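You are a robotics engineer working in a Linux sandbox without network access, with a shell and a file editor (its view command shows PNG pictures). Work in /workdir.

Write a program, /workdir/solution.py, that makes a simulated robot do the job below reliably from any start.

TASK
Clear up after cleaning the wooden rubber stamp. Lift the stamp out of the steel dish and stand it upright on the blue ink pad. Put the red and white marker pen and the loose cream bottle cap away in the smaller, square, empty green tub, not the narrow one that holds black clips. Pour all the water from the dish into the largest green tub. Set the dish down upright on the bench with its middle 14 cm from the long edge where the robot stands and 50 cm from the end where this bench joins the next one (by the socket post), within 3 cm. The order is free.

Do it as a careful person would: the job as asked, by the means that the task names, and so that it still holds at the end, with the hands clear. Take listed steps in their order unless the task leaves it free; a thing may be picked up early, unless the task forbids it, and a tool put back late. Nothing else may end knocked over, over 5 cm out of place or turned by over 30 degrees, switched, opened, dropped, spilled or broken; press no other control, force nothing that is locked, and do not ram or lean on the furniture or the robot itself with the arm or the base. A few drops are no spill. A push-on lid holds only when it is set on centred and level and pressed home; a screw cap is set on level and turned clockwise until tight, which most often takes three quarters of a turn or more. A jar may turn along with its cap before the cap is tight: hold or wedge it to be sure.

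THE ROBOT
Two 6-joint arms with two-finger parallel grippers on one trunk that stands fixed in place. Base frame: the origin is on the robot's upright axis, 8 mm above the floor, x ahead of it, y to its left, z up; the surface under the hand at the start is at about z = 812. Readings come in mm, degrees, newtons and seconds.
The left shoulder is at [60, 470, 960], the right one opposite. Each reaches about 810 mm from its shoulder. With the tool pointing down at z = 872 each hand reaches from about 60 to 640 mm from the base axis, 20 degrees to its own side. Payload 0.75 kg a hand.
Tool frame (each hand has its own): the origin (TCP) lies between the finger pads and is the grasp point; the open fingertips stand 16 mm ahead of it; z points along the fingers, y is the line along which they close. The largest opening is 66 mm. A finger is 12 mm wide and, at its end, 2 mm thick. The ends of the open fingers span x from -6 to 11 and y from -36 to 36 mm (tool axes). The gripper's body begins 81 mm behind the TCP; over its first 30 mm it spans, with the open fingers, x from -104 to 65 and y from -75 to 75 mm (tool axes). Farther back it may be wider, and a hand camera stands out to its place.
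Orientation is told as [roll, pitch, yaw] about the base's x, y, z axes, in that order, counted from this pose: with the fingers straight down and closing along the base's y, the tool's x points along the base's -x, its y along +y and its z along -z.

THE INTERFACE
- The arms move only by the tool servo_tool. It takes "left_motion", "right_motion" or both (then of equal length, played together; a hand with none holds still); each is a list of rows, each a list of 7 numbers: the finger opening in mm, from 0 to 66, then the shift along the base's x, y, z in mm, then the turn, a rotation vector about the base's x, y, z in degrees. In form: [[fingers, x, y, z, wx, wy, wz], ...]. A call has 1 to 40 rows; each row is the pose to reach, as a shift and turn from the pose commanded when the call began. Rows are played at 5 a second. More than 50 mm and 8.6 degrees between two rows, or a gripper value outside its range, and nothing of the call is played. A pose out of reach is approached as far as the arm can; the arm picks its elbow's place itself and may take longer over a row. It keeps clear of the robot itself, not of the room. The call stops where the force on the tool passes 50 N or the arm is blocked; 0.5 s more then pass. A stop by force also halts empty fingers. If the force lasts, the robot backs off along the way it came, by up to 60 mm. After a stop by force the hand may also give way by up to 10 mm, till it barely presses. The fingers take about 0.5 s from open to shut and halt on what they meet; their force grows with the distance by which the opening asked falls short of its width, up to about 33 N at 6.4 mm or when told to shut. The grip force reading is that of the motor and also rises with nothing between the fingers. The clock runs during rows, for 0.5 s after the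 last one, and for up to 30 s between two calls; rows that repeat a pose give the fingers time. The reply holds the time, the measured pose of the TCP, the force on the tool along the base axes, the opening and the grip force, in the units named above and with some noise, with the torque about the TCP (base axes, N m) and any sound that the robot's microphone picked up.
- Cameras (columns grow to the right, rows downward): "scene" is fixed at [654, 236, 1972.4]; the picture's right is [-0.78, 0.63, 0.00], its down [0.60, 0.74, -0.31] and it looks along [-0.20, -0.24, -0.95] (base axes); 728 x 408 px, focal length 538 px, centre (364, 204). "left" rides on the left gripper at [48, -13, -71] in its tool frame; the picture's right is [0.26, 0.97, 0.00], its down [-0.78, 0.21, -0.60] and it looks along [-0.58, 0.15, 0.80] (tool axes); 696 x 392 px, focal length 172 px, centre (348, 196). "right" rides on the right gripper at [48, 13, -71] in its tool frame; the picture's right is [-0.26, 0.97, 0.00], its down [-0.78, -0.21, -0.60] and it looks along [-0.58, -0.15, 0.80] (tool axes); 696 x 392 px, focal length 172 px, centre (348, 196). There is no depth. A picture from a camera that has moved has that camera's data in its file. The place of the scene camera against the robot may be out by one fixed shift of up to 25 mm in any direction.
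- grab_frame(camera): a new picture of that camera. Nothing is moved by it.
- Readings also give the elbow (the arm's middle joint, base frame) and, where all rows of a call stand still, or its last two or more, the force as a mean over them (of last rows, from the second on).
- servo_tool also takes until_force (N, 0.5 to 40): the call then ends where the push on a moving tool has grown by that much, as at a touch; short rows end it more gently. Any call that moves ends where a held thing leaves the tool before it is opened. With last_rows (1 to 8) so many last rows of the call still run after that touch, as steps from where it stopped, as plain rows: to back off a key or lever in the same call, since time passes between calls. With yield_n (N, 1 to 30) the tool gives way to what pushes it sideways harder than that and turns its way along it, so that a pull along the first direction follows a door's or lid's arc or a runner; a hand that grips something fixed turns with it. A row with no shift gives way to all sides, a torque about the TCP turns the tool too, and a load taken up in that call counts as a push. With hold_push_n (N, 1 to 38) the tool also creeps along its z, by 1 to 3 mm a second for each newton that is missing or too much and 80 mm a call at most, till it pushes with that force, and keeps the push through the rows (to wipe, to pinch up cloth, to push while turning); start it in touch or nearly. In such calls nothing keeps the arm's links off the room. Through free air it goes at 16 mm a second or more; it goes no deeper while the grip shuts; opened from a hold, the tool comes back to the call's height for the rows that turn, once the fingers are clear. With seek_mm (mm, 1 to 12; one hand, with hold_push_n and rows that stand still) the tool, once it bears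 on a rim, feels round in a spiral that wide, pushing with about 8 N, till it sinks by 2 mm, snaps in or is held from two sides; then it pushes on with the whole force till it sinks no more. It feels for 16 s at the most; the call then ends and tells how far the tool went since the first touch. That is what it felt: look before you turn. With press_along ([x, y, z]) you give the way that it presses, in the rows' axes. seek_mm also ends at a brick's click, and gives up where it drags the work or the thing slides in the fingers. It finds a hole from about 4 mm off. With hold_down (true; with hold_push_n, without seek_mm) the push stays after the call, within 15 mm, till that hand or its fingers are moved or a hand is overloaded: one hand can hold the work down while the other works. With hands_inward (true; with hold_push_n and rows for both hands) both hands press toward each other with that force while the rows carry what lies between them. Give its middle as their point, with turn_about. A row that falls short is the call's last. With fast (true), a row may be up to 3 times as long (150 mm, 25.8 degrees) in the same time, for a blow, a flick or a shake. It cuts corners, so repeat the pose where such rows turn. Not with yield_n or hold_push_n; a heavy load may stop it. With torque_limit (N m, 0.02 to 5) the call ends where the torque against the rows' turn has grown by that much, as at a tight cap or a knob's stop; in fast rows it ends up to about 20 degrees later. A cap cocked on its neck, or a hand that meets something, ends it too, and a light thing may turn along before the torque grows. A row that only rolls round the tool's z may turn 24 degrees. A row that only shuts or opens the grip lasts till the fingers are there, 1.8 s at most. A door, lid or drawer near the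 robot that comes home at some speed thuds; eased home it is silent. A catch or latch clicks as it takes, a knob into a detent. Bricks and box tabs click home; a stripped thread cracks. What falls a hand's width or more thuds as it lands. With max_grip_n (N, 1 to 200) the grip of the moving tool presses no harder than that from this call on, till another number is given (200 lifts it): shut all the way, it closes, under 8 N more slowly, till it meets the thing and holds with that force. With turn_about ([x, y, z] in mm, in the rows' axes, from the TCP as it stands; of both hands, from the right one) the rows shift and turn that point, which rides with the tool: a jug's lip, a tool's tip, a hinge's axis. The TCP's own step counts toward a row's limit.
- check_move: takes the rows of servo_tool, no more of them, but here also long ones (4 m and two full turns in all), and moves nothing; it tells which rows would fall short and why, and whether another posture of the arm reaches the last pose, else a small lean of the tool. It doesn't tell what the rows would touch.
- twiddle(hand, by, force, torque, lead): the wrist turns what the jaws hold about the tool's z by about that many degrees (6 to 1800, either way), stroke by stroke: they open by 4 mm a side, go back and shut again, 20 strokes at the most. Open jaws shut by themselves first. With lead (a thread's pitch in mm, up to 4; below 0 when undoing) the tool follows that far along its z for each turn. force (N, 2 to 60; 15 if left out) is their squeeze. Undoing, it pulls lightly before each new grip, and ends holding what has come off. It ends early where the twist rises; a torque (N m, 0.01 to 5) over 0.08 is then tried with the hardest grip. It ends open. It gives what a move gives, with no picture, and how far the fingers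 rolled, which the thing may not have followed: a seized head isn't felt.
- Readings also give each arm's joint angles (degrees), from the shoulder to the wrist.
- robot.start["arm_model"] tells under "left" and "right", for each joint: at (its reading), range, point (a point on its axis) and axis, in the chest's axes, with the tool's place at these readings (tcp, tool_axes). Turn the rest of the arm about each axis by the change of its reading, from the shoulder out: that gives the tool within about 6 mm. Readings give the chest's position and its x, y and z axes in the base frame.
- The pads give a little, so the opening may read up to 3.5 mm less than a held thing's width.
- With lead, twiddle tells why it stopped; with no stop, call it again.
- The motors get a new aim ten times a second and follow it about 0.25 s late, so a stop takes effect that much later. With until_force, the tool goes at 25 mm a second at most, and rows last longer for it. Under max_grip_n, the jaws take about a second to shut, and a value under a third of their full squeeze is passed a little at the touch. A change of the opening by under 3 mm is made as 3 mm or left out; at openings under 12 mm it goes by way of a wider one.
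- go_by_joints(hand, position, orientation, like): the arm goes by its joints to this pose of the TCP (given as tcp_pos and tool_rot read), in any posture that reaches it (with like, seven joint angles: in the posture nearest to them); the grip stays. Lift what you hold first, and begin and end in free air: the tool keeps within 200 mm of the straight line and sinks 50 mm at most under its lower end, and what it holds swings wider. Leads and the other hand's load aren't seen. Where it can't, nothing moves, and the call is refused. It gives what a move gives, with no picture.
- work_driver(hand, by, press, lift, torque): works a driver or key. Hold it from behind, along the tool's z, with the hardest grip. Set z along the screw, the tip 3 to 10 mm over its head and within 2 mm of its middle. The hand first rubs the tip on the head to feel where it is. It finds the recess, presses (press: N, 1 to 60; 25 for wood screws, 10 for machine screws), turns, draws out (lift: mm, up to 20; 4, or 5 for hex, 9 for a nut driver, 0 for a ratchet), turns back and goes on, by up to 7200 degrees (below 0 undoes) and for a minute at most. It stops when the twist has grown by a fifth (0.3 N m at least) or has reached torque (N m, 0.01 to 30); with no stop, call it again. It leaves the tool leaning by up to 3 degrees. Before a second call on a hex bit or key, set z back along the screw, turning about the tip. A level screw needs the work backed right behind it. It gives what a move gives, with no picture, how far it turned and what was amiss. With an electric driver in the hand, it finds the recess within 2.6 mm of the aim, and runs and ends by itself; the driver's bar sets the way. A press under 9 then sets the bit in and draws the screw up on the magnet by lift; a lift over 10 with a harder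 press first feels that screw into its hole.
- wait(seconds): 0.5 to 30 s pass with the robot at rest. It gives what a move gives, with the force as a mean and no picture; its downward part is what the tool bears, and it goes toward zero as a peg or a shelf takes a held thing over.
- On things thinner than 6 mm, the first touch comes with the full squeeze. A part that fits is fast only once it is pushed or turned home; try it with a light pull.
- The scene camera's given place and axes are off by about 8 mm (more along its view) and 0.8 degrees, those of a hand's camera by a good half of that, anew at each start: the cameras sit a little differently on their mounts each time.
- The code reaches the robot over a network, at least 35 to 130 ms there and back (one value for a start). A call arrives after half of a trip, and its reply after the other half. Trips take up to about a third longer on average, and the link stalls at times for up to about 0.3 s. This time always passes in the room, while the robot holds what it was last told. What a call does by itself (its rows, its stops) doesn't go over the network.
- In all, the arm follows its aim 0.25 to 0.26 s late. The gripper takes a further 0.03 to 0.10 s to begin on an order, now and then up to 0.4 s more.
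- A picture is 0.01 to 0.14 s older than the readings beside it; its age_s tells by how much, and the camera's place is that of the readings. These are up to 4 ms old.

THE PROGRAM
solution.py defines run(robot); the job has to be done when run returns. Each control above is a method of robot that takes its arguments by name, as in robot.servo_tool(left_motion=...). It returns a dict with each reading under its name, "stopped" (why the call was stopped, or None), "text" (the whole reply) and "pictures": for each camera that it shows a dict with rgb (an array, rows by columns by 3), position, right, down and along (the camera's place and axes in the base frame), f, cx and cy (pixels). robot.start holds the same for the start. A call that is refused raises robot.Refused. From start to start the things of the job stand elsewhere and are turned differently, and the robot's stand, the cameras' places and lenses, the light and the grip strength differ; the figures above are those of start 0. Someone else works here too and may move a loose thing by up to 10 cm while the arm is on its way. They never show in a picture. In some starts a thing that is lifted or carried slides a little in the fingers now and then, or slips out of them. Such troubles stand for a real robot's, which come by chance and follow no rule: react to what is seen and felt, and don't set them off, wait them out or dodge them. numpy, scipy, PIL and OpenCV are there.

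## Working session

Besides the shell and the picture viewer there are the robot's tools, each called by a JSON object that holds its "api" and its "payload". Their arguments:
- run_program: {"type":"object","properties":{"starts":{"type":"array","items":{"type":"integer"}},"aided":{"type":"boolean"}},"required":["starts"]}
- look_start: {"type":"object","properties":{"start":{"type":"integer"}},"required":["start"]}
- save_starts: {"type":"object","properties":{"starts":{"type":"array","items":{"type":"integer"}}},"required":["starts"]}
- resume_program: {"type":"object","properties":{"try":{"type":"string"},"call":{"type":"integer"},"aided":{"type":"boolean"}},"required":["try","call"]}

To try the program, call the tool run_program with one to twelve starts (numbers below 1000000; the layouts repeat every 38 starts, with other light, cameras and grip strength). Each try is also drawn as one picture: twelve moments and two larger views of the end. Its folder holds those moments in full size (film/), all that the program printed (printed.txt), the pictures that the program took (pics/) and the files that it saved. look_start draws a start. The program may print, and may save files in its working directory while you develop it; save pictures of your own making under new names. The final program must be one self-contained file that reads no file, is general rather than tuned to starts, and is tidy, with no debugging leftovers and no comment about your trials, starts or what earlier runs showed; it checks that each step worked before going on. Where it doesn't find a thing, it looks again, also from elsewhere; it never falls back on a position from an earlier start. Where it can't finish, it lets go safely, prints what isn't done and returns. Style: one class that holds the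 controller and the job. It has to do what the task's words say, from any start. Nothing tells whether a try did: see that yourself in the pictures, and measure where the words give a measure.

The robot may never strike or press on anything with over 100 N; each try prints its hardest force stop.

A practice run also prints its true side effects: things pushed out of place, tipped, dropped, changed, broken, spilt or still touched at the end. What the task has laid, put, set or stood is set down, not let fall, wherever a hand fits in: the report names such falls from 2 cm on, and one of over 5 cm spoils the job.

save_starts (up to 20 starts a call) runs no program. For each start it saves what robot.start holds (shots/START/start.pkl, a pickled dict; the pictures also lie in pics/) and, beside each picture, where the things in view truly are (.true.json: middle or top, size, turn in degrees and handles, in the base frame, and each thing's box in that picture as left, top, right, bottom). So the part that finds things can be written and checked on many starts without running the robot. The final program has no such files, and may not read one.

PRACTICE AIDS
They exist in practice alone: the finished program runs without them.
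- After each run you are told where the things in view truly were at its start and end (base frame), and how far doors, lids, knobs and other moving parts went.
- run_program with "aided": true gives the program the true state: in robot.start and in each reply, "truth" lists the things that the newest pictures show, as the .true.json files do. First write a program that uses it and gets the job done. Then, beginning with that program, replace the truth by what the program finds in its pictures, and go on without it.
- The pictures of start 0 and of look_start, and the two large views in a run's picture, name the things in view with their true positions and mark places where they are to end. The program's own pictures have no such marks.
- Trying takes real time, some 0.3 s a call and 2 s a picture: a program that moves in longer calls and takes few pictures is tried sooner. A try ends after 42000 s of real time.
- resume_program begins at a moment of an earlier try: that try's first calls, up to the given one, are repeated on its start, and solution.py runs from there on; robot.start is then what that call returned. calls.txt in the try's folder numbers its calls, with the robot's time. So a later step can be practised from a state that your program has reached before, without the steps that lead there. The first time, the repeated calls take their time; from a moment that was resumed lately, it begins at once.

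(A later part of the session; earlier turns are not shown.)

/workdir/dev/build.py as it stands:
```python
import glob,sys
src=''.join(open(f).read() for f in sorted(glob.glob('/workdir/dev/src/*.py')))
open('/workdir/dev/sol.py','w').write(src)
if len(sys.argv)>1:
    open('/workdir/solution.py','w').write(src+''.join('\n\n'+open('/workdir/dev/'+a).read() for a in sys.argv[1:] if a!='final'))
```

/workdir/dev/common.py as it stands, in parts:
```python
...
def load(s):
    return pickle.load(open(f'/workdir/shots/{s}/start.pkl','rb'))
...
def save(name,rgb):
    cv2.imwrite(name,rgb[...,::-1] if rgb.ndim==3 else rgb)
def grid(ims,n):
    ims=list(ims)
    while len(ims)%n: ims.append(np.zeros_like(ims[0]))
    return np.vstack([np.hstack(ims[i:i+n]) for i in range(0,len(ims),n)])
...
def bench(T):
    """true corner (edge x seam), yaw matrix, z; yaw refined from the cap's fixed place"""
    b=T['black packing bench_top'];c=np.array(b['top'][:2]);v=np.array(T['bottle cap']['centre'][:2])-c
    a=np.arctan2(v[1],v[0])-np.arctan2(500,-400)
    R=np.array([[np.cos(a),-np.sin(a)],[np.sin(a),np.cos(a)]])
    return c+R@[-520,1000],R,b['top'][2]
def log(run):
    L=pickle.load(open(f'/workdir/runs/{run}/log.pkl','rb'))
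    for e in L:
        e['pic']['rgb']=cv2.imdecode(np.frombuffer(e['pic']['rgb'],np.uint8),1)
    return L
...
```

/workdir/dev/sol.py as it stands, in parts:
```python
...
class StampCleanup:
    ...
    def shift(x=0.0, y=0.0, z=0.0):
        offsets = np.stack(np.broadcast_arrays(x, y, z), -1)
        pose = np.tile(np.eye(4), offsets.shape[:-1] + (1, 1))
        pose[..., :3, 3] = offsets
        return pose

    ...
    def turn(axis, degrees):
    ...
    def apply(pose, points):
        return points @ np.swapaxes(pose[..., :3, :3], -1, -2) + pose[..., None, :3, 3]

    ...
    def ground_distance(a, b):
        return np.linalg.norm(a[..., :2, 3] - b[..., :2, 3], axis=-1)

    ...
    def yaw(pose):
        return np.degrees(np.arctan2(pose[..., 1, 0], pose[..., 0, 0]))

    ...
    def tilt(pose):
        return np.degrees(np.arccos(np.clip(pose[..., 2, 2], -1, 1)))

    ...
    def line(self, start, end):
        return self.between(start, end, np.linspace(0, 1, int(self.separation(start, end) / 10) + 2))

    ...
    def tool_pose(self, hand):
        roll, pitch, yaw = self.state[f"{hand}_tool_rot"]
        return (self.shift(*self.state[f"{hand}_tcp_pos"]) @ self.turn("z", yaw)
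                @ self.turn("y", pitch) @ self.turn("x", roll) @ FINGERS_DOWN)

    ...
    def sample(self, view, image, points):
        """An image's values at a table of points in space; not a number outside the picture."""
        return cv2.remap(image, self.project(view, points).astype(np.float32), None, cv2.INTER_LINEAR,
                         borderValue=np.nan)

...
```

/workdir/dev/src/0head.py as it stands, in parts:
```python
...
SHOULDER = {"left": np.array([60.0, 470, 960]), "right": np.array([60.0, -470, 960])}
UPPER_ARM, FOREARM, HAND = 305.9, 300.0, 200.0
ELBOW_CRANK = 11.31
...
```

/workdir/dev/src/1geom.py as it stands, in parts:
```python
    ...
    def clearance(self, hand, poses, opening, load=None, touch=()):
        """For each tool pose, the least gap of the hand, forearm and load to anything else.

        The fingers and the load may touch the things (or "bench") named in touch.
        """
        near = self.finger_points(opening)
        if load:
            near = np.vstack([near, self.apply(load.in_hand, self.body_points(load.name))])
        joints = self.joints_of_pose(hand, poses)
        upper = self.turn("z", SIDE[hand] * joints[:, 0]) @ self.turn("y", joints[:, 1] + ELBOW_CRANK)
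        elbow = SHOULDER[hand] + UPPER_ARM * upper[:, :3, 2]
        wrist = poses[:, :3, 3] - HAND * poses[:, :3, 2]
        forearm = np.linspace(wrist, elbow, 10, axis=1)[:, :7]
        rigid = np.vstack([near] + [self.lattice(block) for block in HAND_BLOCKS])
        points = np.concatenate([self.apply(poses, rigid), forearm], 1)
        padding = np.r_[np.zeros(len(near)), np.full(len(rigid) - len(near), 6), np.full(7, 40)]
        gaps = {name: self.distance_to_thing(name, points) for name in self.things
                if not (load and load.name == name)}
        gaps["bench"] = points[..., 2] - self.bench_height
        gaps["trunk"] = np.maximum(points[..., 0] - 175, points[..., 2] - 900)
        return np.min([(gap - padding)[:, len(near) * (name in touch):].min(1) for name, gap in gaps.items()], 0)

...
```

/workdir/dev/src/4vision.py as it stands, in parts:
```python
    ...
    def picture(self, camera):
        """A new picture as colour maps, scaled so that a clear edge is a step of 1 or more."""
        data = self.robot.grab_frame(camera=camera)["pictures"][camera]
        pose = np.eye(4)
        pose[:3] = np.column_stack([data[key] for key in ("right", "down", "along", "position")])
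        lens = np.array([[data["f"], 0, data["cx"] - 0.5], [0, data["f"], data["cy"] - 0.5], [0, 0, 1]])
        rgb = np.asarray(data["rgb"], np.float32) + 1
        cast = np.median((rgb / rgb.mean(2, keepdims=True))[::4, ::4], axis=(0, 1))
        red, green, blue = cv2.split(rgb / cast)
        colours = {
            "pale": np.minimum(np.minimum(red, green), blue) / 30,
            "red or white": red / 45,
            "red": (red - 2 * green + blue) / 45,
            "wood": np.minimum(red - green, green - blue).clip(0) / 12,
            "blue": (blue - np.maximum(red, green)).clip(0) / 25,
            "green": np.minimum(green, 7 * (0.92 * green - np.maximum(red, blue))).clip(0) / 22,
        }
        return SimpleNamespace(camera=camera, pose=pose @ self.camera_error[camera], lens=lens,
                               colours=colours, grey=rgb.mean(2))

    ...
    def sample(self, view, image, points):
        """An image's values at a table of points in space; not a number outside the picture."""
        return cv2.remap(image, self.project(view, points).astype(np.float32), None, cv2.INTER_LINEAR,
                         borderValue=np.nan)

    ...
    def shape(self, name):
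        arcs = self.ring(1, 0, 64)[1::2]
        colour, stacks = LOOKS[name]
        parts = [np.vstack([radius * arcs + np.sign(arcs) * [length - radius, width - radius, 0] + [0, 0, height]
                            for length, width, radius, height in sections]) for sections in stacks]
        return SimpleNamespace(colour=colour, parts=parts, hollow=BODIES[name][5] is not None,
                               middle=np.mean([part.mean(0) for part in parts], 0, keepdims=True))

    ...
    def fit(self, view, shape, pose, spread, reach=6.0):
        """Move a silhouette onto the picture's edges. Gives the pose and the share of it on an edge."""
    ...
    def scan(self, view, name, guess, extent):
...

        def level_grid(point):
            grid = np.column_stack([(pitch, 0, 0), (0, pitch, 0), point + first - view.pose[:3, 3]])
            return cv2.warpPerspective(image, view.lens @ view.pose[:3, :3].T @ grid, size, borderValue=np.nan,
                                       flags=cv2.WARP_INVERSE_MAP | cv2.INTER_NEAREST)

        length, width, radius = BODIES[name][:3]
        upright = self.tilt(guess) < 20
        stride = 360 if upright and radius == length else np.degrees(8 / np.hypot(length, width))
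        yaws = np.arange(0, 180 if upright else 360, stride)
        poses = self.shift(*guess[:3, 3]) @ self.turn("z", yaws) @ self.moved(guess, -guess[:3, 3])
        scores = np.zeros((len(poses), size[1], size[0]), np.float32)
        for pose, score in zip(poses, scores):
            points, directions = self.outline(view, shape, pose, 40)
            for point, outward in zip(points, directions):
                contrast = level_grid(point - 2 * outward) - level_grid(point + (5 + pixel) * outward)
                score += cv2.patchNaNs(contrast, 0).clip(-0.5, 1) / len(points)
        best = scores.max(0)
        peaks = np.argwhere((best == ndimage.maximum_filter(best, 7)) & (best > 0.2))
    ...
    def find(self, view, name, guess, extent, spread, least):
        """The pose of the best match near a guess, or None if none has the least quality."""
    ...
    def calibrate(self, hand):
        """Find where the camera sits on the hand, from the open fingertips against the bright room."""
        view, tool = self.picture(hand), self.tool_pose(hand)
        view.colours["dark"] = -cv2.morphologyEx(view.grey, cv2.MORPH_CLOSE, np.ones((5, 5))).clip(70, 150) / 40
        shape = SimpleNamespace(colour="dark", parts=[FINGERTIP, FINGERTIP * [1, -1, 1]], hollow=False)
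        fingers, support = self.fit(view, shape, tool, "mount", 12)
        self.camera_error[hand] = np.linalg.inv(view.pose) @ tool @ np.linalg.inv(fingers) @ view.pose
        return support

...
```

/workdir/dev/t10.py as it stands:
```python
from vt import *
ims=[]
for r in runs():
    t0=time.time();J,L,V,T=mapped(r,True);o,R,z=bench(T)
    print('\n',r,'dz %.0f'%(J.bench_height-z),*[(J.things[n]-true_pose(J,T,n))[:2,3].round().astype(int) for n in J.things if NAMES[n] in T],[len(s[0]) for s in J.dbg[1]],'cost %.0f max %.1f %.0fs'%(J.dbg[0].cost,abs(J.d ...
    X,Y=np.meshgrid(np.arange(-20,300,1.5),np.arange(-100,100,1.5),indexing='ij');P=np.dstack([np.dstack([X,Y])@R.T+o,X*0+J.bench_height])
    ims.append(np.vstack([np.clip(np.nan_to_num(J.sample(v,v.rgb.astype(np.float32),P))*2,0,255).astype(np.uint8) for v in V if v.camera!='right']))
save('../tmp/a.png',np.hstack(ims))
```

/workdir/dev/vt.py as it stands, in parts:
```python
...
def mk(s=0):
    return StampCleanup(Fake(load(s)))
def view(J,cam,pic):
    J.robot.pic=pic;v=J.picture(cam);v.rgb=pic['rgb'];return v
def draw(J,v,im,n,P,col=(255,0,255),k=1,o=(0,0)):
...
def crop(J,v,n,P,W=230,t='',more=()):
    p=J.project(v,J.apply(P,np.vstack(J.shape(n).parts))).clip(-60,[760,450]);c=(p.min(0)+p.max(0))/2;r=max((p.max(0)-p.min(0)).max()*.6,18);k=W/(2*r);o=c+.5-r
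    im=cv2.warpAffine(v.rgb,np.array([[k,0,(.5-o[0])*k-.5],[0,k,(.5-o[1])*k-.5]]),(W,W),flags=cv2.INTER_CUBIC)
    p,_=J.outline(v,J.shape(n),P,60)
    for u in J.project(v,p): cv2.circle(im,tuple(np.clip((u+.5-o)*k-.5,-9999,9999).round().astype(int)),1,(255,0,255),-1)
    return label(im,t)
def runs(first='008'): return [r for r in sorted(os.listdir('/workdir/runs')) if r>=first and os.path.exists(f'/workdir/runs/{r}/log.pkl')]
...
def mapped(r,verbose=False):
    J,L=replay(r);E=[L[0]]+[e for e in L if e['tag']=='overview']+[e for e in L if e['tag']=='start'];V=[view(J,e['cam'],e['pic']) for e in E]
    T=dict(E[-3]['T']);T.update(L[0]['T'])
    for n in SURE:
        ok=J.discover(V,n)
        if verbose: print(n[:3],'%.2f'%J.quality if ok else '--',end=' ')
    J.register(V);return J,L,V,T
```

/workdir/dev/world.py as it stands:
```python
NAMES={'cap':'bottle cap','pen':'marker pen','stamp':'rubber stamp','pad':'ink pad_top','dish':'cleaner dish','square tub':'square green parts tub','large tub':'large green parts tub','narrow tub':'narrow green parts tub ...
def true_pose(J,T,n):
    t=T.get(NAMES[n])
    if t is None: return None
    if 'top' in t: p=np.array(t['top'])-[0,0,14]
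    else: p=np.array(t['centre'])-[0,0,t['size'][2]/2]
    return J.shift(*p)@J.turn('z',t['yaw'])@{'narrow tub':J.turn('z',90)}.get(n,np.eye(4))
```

```bash
cd /workdir/dev && cat > t11.py <<'E'
from vt import *
ims=[];C=[]
for r in runs():
    J,L,V,T=mapped(r);o,R,z=bench(T)
    for v in V: v.colours={'green':v.colours['green']}
    C.append((r,J.things,J.bench_height,V,o,R))
    X,Y=np.meshgrid(np.arange(-20,300,1.5),np.arange(-100,100,1.5),indexing='ij');P=np.dstack([np.dstack([X,Y])@R.T+o,X*0+J.bench_height])
    W=[v for v in V if v.camera!='right'];W=(W+W[-1:])[:4]
    ims.append(np.vstack([np.clip(np.nan_to_num(J.sample(v,v.rgb.astype(np.float32),P))*2,0,255).astype(np.uint8) for v in W]))
save('../tmp/a.png',np.hstack(ims));pickle.dump(C,open('../tmp/mapped.pkl','wb'))
E
python3 t11.py
```

```text
(no output)
```

View /workdir/tmp/a.png

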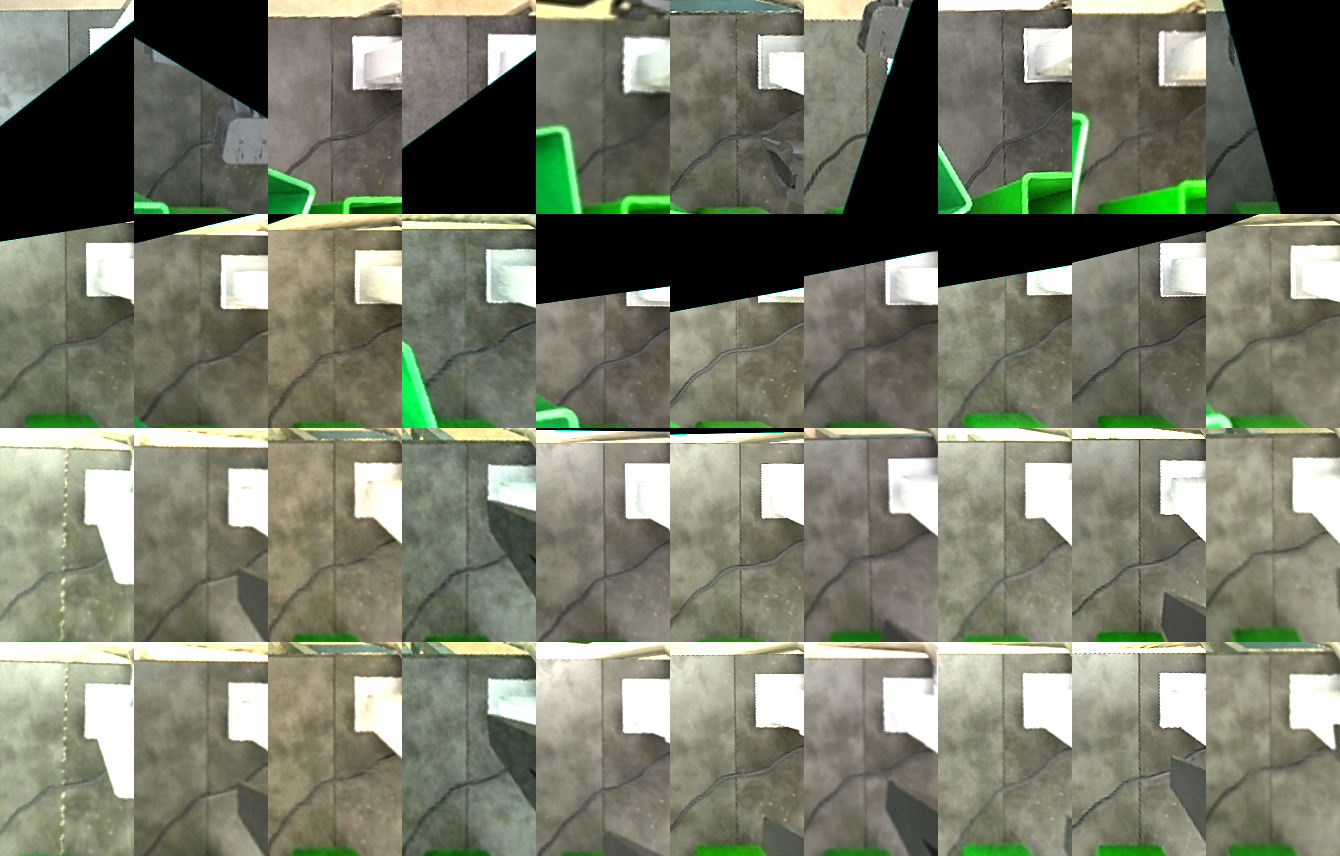

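```bash
cd /workdir/dev && python3 - <<'E'
p='src/4vision.py';s=open(p).read()
s+='''
    def bench_strip(self, view, frame, xs, ys):
        """Log brightness of the bench top on a grid in a frame; a row for each x."""
        points = np.stack(np.meshgrid(xs, ys, 0.0, indexing="ij"), -1)[:, :, 0]
        return np.log(self.sample(view, view.grey, self.apply(frame, points)) + 10)

    def find_edge(self, views):
        """A frame on the bench's front edge, where the light floor gives way to the dark top."""
        xs, ys = np.arange(100, 480, 2), np.arange(-600, 701, 20)
        frames = self.shift(z=self.bench_height) @ self.turn("z", np.arange(-20, 20.1, 0.4))
        scores = np.zeros((len(frames), len(xs) - 4))
        for frame, score in zip(frames, scores):
            for view in views:
                strip = self.bench_strip(view, frame, xs, ys)
                score += np.nan_to_num(strip[:-4] - strip[4:]).clip(-0.5, 0.5).mean(1)
        scores = ndimage.gaussian_filter(scores, 1.5)
        row, column = np.unravel_index(scores.argmax(), scores.shape)
        return frames[row] @ self.shift(x=xs[column + 2]) if scores.max() > 0.15 else None

    def find_seam(self, views, edge):
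        """The frame where the thin dark gap between the benches meets the front edge, or None."""
        xs, ys = np.arange(10, 280, 3), np.arange(250, 950, 1)
        votes = np.zeros(len(ys) - 12)
        for view in views:
            strips = np.array([self.bench_strip(view, edge @ self.turn("z", yaw), xs, ys) for yaw in (-1, -0.5, 0, 0.5, 1)])
            strips = ndimage.gaussian_filter(strips, (0, 2, 1))
            depth = np.minimum(strips[..., :-12], strips[..., 12:]) - strips[..., 6:-6]
            share = np.nan_to_num(depth / 0.03).clip(0, 1).mean(1).max(0)
            votes += np.maximum(share - 0.35, 0)
        votes = ndimage.gaussian_filter1d(votes, 5)
        self.dbg = votes
        return edge @ self.shift(y=ys[votes.argmax() + 6]) if votes.max() > 0.06 else None
'''
open(p,'w').write(s)
E
python3 build.py; cat > t12.py <<'E'
from vt import *
J=mk()
for r,J.things,J.bench_height,V,o,R in pickle.load(open('../tmp/mapped.pkl','rb')):
    t0=time.time();e=J.find_edge(V);c=J.find_seam(V,e);d=J.dbg.copy();k=d.argmax();m=d.max();d[max(k-20,0):k+20]=0;t1=time.time();each=[]
    for v in V:
        x=J.find_seam([v],e);each.append('%s%.2f@%s'%(v.camera[0],J.dbg.max(),'-' if x is None else round((x[:2,3]-o)@R[:,1])))
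    print(r,((c@J.shift(140,-500))[:2,3]-o-R@[140,-500]).round(),round(J.yaw(c)-np.degrees(np.arctan2(R[1,0],R[0,0])),1),'%.2f %.2f %.1fs'%(m,d.max(),t1-t0),*each)
E
python3 t12.py
```

```text
Traceback (most recent call last):
  File "/workdir/dev/t12.py", line 7, in <module>
    print(r,((c@J.shift(140,-500))[:2,3]-o-R@[140,-500]).round(),round(J.yaw(c)-np.degrees(np.arctan2(R[1,0],R[0,0])),1),'%.2f %.2f %.1fs'%(m,d.max(),t1-t0),*each)
              ~^~~~~~~~~~~~~~~~~~
ValueError: matmul: Input operand 0 does not have enough dimensions (has 0, gufunc core with signature (n?,k),(k,m?)->(n?,m?) requires 1)
```

```bash
cd /workdir/dev && cat > t13.py <<'E'
from vt import *
J=mk()
for r,J.things,J.bench_height,V,o,R in pickle.load(open('../tmp/mapped.pkl','rb'))[:4]:
    e=J.find_edge(V);c=J.find_seam(V,e);print(((e[:2,3]-o)@R).round(),J.yaw(e),np.degrees(np.arctan2(R[1,0],R[0,0])),J.dbg.max(),J.dbg.argmax()+256)
    s=J.bench_strip(V[1],e,np.arange(10,280,3),np.arange(250,950,1));k=int(-((e[:2,3]-o)@R)[1])-250;print(s.shape,np.isnan(s).mean(),np.nanmean(s,0)[k-12:k+12].round(2))
E
python3 t13.py 2>&1 | grep -v Warn
```

```text
[-159. -447.] 0.7999999999999261 6.024341695609697 0.028300093592751777 302
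(90, 700) 0.3977142857142857 [4.35 4.35 4.34 4.34 4.34 4.34 4.34 4.34 4.34 4.34 4.35 4.35 4.35 4.35 4.34 4.34 4.33 4.33 4.33 4.33 4.33 4.33 4.32 4.31]
[   3. -621.] 0.7999999999999261 0.9508799859364886 0.3219795337385419 630
(90, 700) 0.07368253968253968 [4.12 4.12 4.12 4.13 4.13 4.13 4.14 4.13 4.12 4.1  4.08 4.07 4.07 4.09 4.1  4.1  4.1  4.1  4.1  4.1  4.1  4.1  4.1  4.1 ]
[-103. -600.] -7.105427357601002e-14 -6.408033864327761 0.008543579316263858 812
(90, 700) 0.4902539682539683 [4.43 4.42 4.42 4.41 4.41 4.4  4.39 4.39 4.38 4.38 4.37 4.36 4.36 4.36 4.37 4.38 4.41 4.47 4.53 4.59 4.66 4.71 4.76 4.8 ]
[  -2. -653.] -4.400000000000055 -4.746221265749723 0.44934207400363796 650
(90, 700) 0.003349206349206349 [4.17 4.17 4.16 4.14 4.11 4.08 4.08 4.09 4.11 4.13 4.14 4.13 4.13 4.13 4.13 4.13 4.13 4.12 4.12 4.12 4.12 4.12 4.11 4.11]
```

```bash
cd /workdir/dev && cat > t13.py <<'E'
from vt import *
J=mk();ims=[]
C=pickle.load(open('../tmp/mapped.pkl','rb'))
for r,J.things,J.bench_height,V,o,R in (C[0],C[2],C[5]):
    X,Y=np.meshgrid(np.arange(60,420,3),np.arange(-600,700,3),indexing='ij');P=np.dstack([X,Y,X*0+J.bench_height])
    ims.append(np.vstack([np.clip(np.nan_to_num(J.sample(v,v.rgb.astype(np.float32),P)),0,255).astype(np.uint8) for v in (V[0],V[2],V[-2],V[-1])]))
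save('../tmp/a.png',np.hstack(ims))
E
python3 t13.py
```

```text
(no output)
```

View /workdir/tmp/a.png

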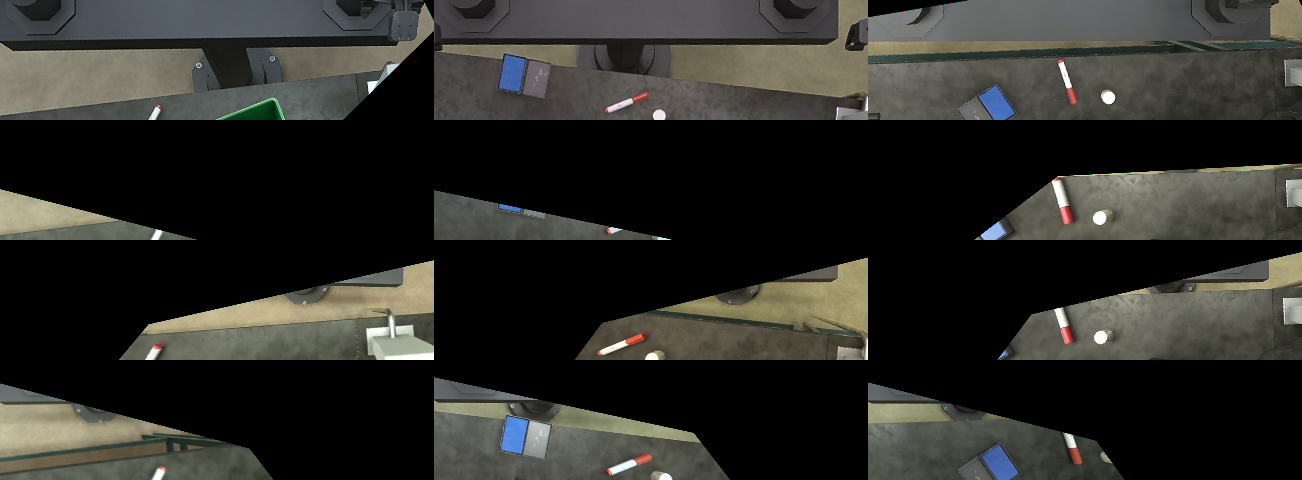

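```bash
cd /workdir/dev && python3 - <<'E'
p='src/4vision.py';s=open(p).read()
a=s.index('    def bench_strip');b=s.index('    def find_seam')
s=s[:a]+'''    def bench_strip(self, view, frame, xs, ys):
        """Log colours of the bench top on a grid in a frame; a row for each x."""
        points = np.stack(np.meshgrid(xs, ys, 0.0, indexing="ij"), -1)[:, :, 0]
        return np.log(self.sample(view, view.rgb, self.apply(frame, points)) + 10)

    def find_edge(self, views):
        """A frame on the bench's front edge: the long, straight step with the plain top behind it."""
        xs, ys = np.arange(TRUNK_FRONT + 5, 520, 2), np.arange(-600, 701, 20)
        frames = self.shift(z=self.bench_height) @ self.turn("z", np.arange(-16, 16.1, 0.4))
        scores = np.zeros((len(frames), len(xs) - 39))
        for frame, score in zip(frames, scores):
            for view in views:
                strip = self.bench_strip(view, frame, xs, ys)
                steps = np.nan_to_num(np.abs(strip[:-4] - strip[4:]).max(2) / 0.3 - 0.4).clip(0, 1)
                behind = ndimage.maximum_filter1d(steps, 29, axis=0)[21:-14]
                score += (steps[:-35] * (1 - behind)).mean(1)
        scores = ndimage.gaussian_filter(scores, 1.5)
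        row, column = np.unravel_index(scores.argmax(), scores.shape)
        self.dbg = scores
        return frames[row] @ self.shift(x=xs[column + 2]) if scores.max() > 0.2 else None

'''+s[b:]
s=s.replace("ndimage.gaussian_filter(strips, (0, 2, 1))","ndimage.gaussian_filter(strips.mean(3), (0, 2, 1))")
s=s.replace('''lens=lens,
                               colours=colours, grey=rgb.mean(2))''','''lens=lens, rgb=rgb, colours=colours)''').replace("view.grey, cv2.MORPH","view.rgb.mean(2), cv2.MORPH")
s=s.replace('''cv2.INTER_LINEAR,
                         borderValue=np.nan)''','''cv2.INTER_LINEAR,
                         borderValue=(np.nan,) * 3)''')
open(p,'w').write(s)
p='src/0head.py';s=open(p).read();s=s.replace("UPPER_ARM, FOREARM","TRUNK_FRONT, TRUNK_TOP = 175, 900\nUPPER_ARM, FOREARM");open(p,'w').write(s)
p='src/1geom.py';s=open(p).read();s=s.replace("points[..., 0] - 175, points[..., 2] - 900","points[..., 0] - TRUNK_FRONT, points[..., 2] - TRUNK_TOP");open(p,'w').write(s)
s=open('vt.py').read().replace("v.rgb=pic['rgb']","v.raw=pic['rgb']").replace("warpAffine(v.rgb","warpAffine(v.raw");open('vt.py','w').write(s)
s=open('t12.py').read().replace("    t0=time.time();e=J.find_edge(V);","    for v in V: v.rgb=v.rgb.astype(np.float32)\n    t0=time.time();e=J.find_edge(V);d=J.dbg.max(0);k=d.argmax();print('%.2f %.2f'%(d[k],d[abs(np.arange(len(d))-k)>10].max()),end=' ');");open('t12.py','w').write(s)
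E
python3 build.py; python3 t12.py
```

```text
0.81 0.61 008_start1 [ 0. -0.] 0.4 0.30 0.09 0.7s s0.00@- l0.29@-1 r0.00@- l0.05@- r0.00@-
1.04 0.53 008_start2 [3. 8.] -0.2 0.32 0.03 0.7s s0.13@3 l0.04@- r0.00@- l0.27@11 r0.00@-
0.90 0.41 008_start3 [ 2. -3.] 0.0 0.71 0.07 0.7s s0.27@-4 l0.12@-1 r0.00@- l0.37@0 r0.00@-
1.16 0.74 008_start4 [ 1. -4.] -0.1 0.46 0.05 0.7s s0.00@- l0.11@-6 r0.00@- l0.38@-2 r0.00@-
0.88 0.52 009_start43 [3. 2.] -0.2 0.95 0.09 1.0s s0.28@2 l0.02@- l0.36@3 r0.00@- r0.00@- l0.32@0 r0.00@-
1.01 0.38 009_start44 [2. 1.] 0.2 0.69 0.13 1.0s s0.17@-2 l0.00@- l0.36@5 r0.00@- r0.00@- l0.32@-2 r0.00@-
1.30 0.54 009_start45 [ 6. -5.] 0.3 0.50 0.03 0.9s s0.01@- l0.04@- l0.30@-3 r0.00@- r0.00@- l0.26@-10 r0.00@-
1.22 0.46 009_start46 [-0. -0.] 0.4 0.89 0.21 0.9s s0.26@-4 l0.08@2 l0.33@0 r0.00@- r0.00@- l0.26@-2 r0.00@-
1.41 0.45 009_start47 [-2.  0.] 0.1 1.13 0.11 0.9s s0.14@-2 l0.25@0 l0.37@1 r0.00@- r0.00@- l0.38@1 r0.00@-
1.10 0.45 009_start48 [-2. -1.] 0.6 0.61 0.06 0.9s s0.00@- l0.06@-5 l0.34@-1 r0.00@- r0.00@- l0.25@-5 r0.00@-
```

```bash
cd /workdir/dev && python3 - <<'E'
p='src/4vision.py';s=open(p).read()
s=s.replace('''                behind = ndimage.maximum_filter1d(steps, 29, axis=0)[21:-14]
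''','''                grey = np.nan_to_num(strip.mean(2))
                lighter = (grey[4:] - np.median(grey[-40:], axis=0)) / 0.25 - 1
                behind = ndimage.maximum_filter1d(np.maximum(steps, lighter.clip(0, 1)), 29, axis=0)[21:-14]
''')
s=s.replace('''            share = np.nan_to_num(depth / 0.03).clip(0, 1).mean(1).max(0)
''','''            alike = np.abs(strips[..., :-12] - strips[..., 12:]) < 0.3
            share = np.where(alike, np.nan_to_num(depth / 0.03), 0).clip(0, 1).mean(1).max(0)
''')
s=s.replace('''        stride = 360 if upright and radius == length else np.degrees(8 / np.hypot(length, width))
        yaws = np.arange(0, 180 if upright else 360, stride)
''','''        yaws = np.arange(-90, 90 if upright else 270, np.degrees(8 / np.hypot(length, width)))
        yaws = [0] if upright and radius == length else yaws
''')
open(p,'w').write(s)
E
python3 build.py; python3 t12.py | cut -c1-62; cat > t14.py <<'E'
from vt import *
ims=[]
for r in runs('009'):
    J,L,V,T=mapped(r);o=[]
    for i,e in enumerate(L):
        H=[(h,l) for h,l in e['held'].items() if l]
        if not H: continue
        h,l=H[0];tg={'pen':'square tub','cap':'square tub','stamp':'pad','dish':'large tub'}[l['name']];J.state=e['state'];v=view(J,e['cam'],e['pic'])
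        near=J.ground_distance(J.tool_pose(h),J.things[tg])<(170 if tg=='large tub' else 90)
        if e['cam']=='scene':
            if near: J.find(v,tg,J.things[tg],130,'level',0);o.append('| %s S%.2f'%(l['name'],J.quality))
            continue
        if near:
            p,s=J.fit(v,J.shape(tg),J.things[tg],'near',16);o.append('H%.2f%s'%(s,(p-J.things[tg])[:3,3].round().astype(int)))
            if tg=='pad' and e['tag']!='look pad': im=crop(J,v,tg,p,230,'%.2f'%s)
        if e['tag'].startswith('load'):
            g=J.tool_pose(h)@l['in_hand'];p,s=J.fit(v,J.shape(l['name']),g,'loose',12);o.append('L%.2f'%s)
            if l['name']=='dish' and near and J.tilt(g)<10: im2=crop(J,v,'dish',p,230,'%.2f'%s)
    print(r[9:],*o);ims+=[im,im2]
save('../tmp/a.png',grid(ims[::2]+ims[1::2],6))
E
python3 t14.py
```

```text
0.59 0.32 008_start1 [-1. -0.] 0.8 0.28 0.00 0.8s s0.00@- l0.2
0.93 0.26 008_start2 [3. 8.] -0.2 0.32 0.01 0.8s s0.13@3 l0.00
0.64 0.39 008_start3 [ 4. -3.] 0.0 0.72 0.01 0.8s s0.28@-4 l0.
0.88 0.28 008_start4 [ 1. -4.] -0.1 0.46 0.03 0.8s s0.00@- l0.
0.59 0.27 009_start43 [4. 1.] -0.6 0.89 0.02 1.1s s0.27@3 l0.0
0.48 0.38 009_start44 [2. 1.] 0.2 0.66 0.01 1.1s s0.17@-2 l0.0
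0.87 0.38 009_start45 [ 6. -5.] 0.3 0.50 0.01 1.1s s0.01@- l0.
0.83 0.44 009_start46 [-0. -0.] 0.4 0.85 0.02 1.2s s0.25@-4 l0
0.72 0.31 009_start47 [-2.  0.] 0.1 1.07 0.03 1.1s s0.14@-2 l0
0.85 0.31 009_start48 [-2. -1.] 0.6 0.61 0.06 1.2s s0.00@- l0.
43 L0.86 | pen S0.79 H0.53[-13  14   1] L0.91 | cap S0.66 H0.53[-7 12 -3] L0.74 | stamp S0.78 H0.42[-23  -4  -1] H0.42[-23  -3  -1] L0.73 H0.37[7 0 4] L0.69 L0.61 | dish S0.70 H0.26[3 4 5] L0.48 H0.21[-17  29 -12] L0.40 L0.68 L0.69
44 L0.90 | pen S0.67 H0.34[-8  3  0] L0.96 | cap S0.72 H0.58[-11   6   2] L0.77 | stamp S0.29 H0.51[-10   4  -8] H0.51[-10   4  -8] L0.76 H0.60[-6 -1 -1] L0.76 L0.58 | dish S0.53 H0.19[17 -3  2] L0.50 H0.17[-21   4  -5] L0.43 L0.72 L0.71
45 L0.79 | pen S0.97 H0.46[ -9  13 -12] L0.92 | cap S0.93 H0.49[-8 -8 -8] L0.74 | stamp S0.74 H0.45[  5 -10  -3] H0.45[  5 -10  -3] L0.75 H0.82[ 7 -9 -2] L0.73 L0.49 | dish S0.72 H0.24[-14  -6  -5] L0.57 H0.00[-12  44   0] L0.41 L0.65 L0.66
46 L0.65 | pen S0.89 H0.52[12 -8  2] L0.91 | cap S0.80 H0.66[3 5 2] L0.72 | stamp S0.78 H0.29[ 5 -1  0] H0.30[ 5 -1  0] L0.68 H0.42[ 3  8 -5] L0.70 L0.61 | dish S0.57 H0.12[-3  0  2] L0.62 H0.30[20 -6 -1] L0.35 L0.41 L0.38
47 L0.79 | pen S0.76 H0.33[ 1 10  6] L0.98 | cap S0.65 H0.50[-10   4   1] L0.76 | stamp S0.67 H0.35[-4 -4 -4] H0.35[-4 -4 -4] L0.77 H0.42[-2 -6 -4] L0.80 L0.48 | dish S0.67 H0.11[14 -6  1] L0.56 H0.00[89 59  0] L0.55 L0.64 L0.67
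48 L0.88 | pen S0.81 H0.43[ -2 -10   1] L0.94 | cap S0.76 H0.77[-3 -2 -1] L0.76 | stamp S0.89 H0.39[ 8 -4 -1] H0.39[ 8 -4 -1] L0.78 H0.45[ 6 -1 -4] L0.80 L0.52 | dish S0.75 H0.08[ 18 -22   1] L0.52 H0.22[-1  0 -2] L0.43 L0.63 L0.66
```

View /workdir/tmp/a.png

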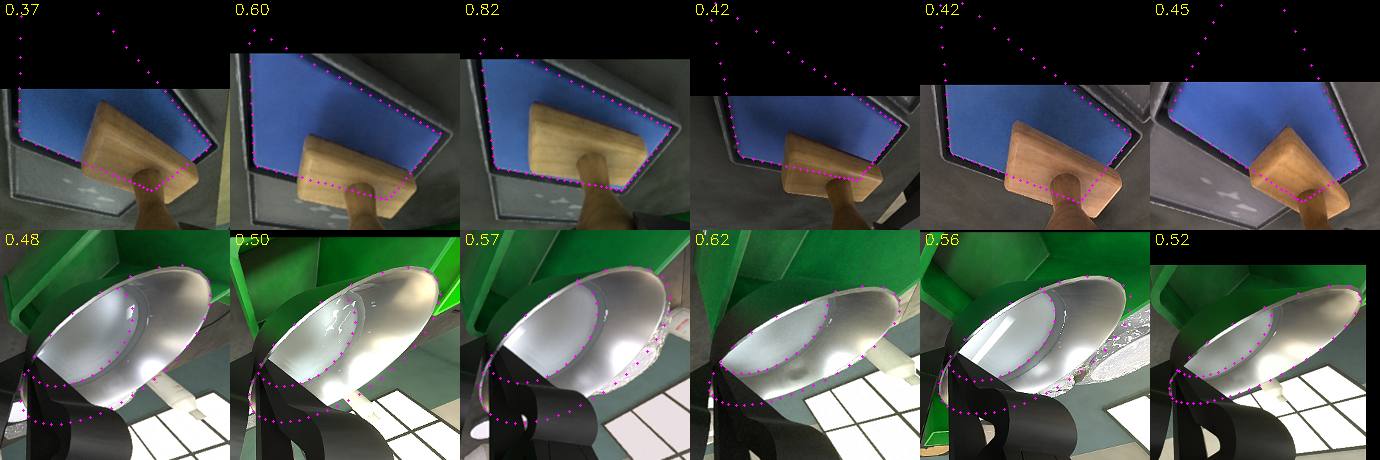

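```bash
cd /workdir/dev && cat > t13.py <<'E'
from vt import *
J=mk();ims=[]
C=pickle.load(open('../tmp/mapped.pkl','rb'))
for k,i in ((1,1),(2,1),(8,2),(2,0)):
    r,J.things,z,V,o,R=C[k];v=V[i]
    Z,X=np.meshgrid(np.arange(400,0,-1.),np.arange(-50,250,1.),indexing='ij');P=np.dstack([np.dstack([X,X*0+45])@R.T+o,Z+z])
    im=np.clip(np.nan_to_num(J.sample(v,v.rgb.astype(np.float32),P)),0,255).astype(np.uint8).copy()
    for h in range(0,400,50): cv2.putText(im,str(h),(0,400-h),0,.4,(255,255,0));cv2.line(im,(h,390),(h,400),(255,255,0))
    ims.append(im)
save('../tmp/a.png',np.hstack(ims))
E
python3 t13.py
```

```text
(no output)
```

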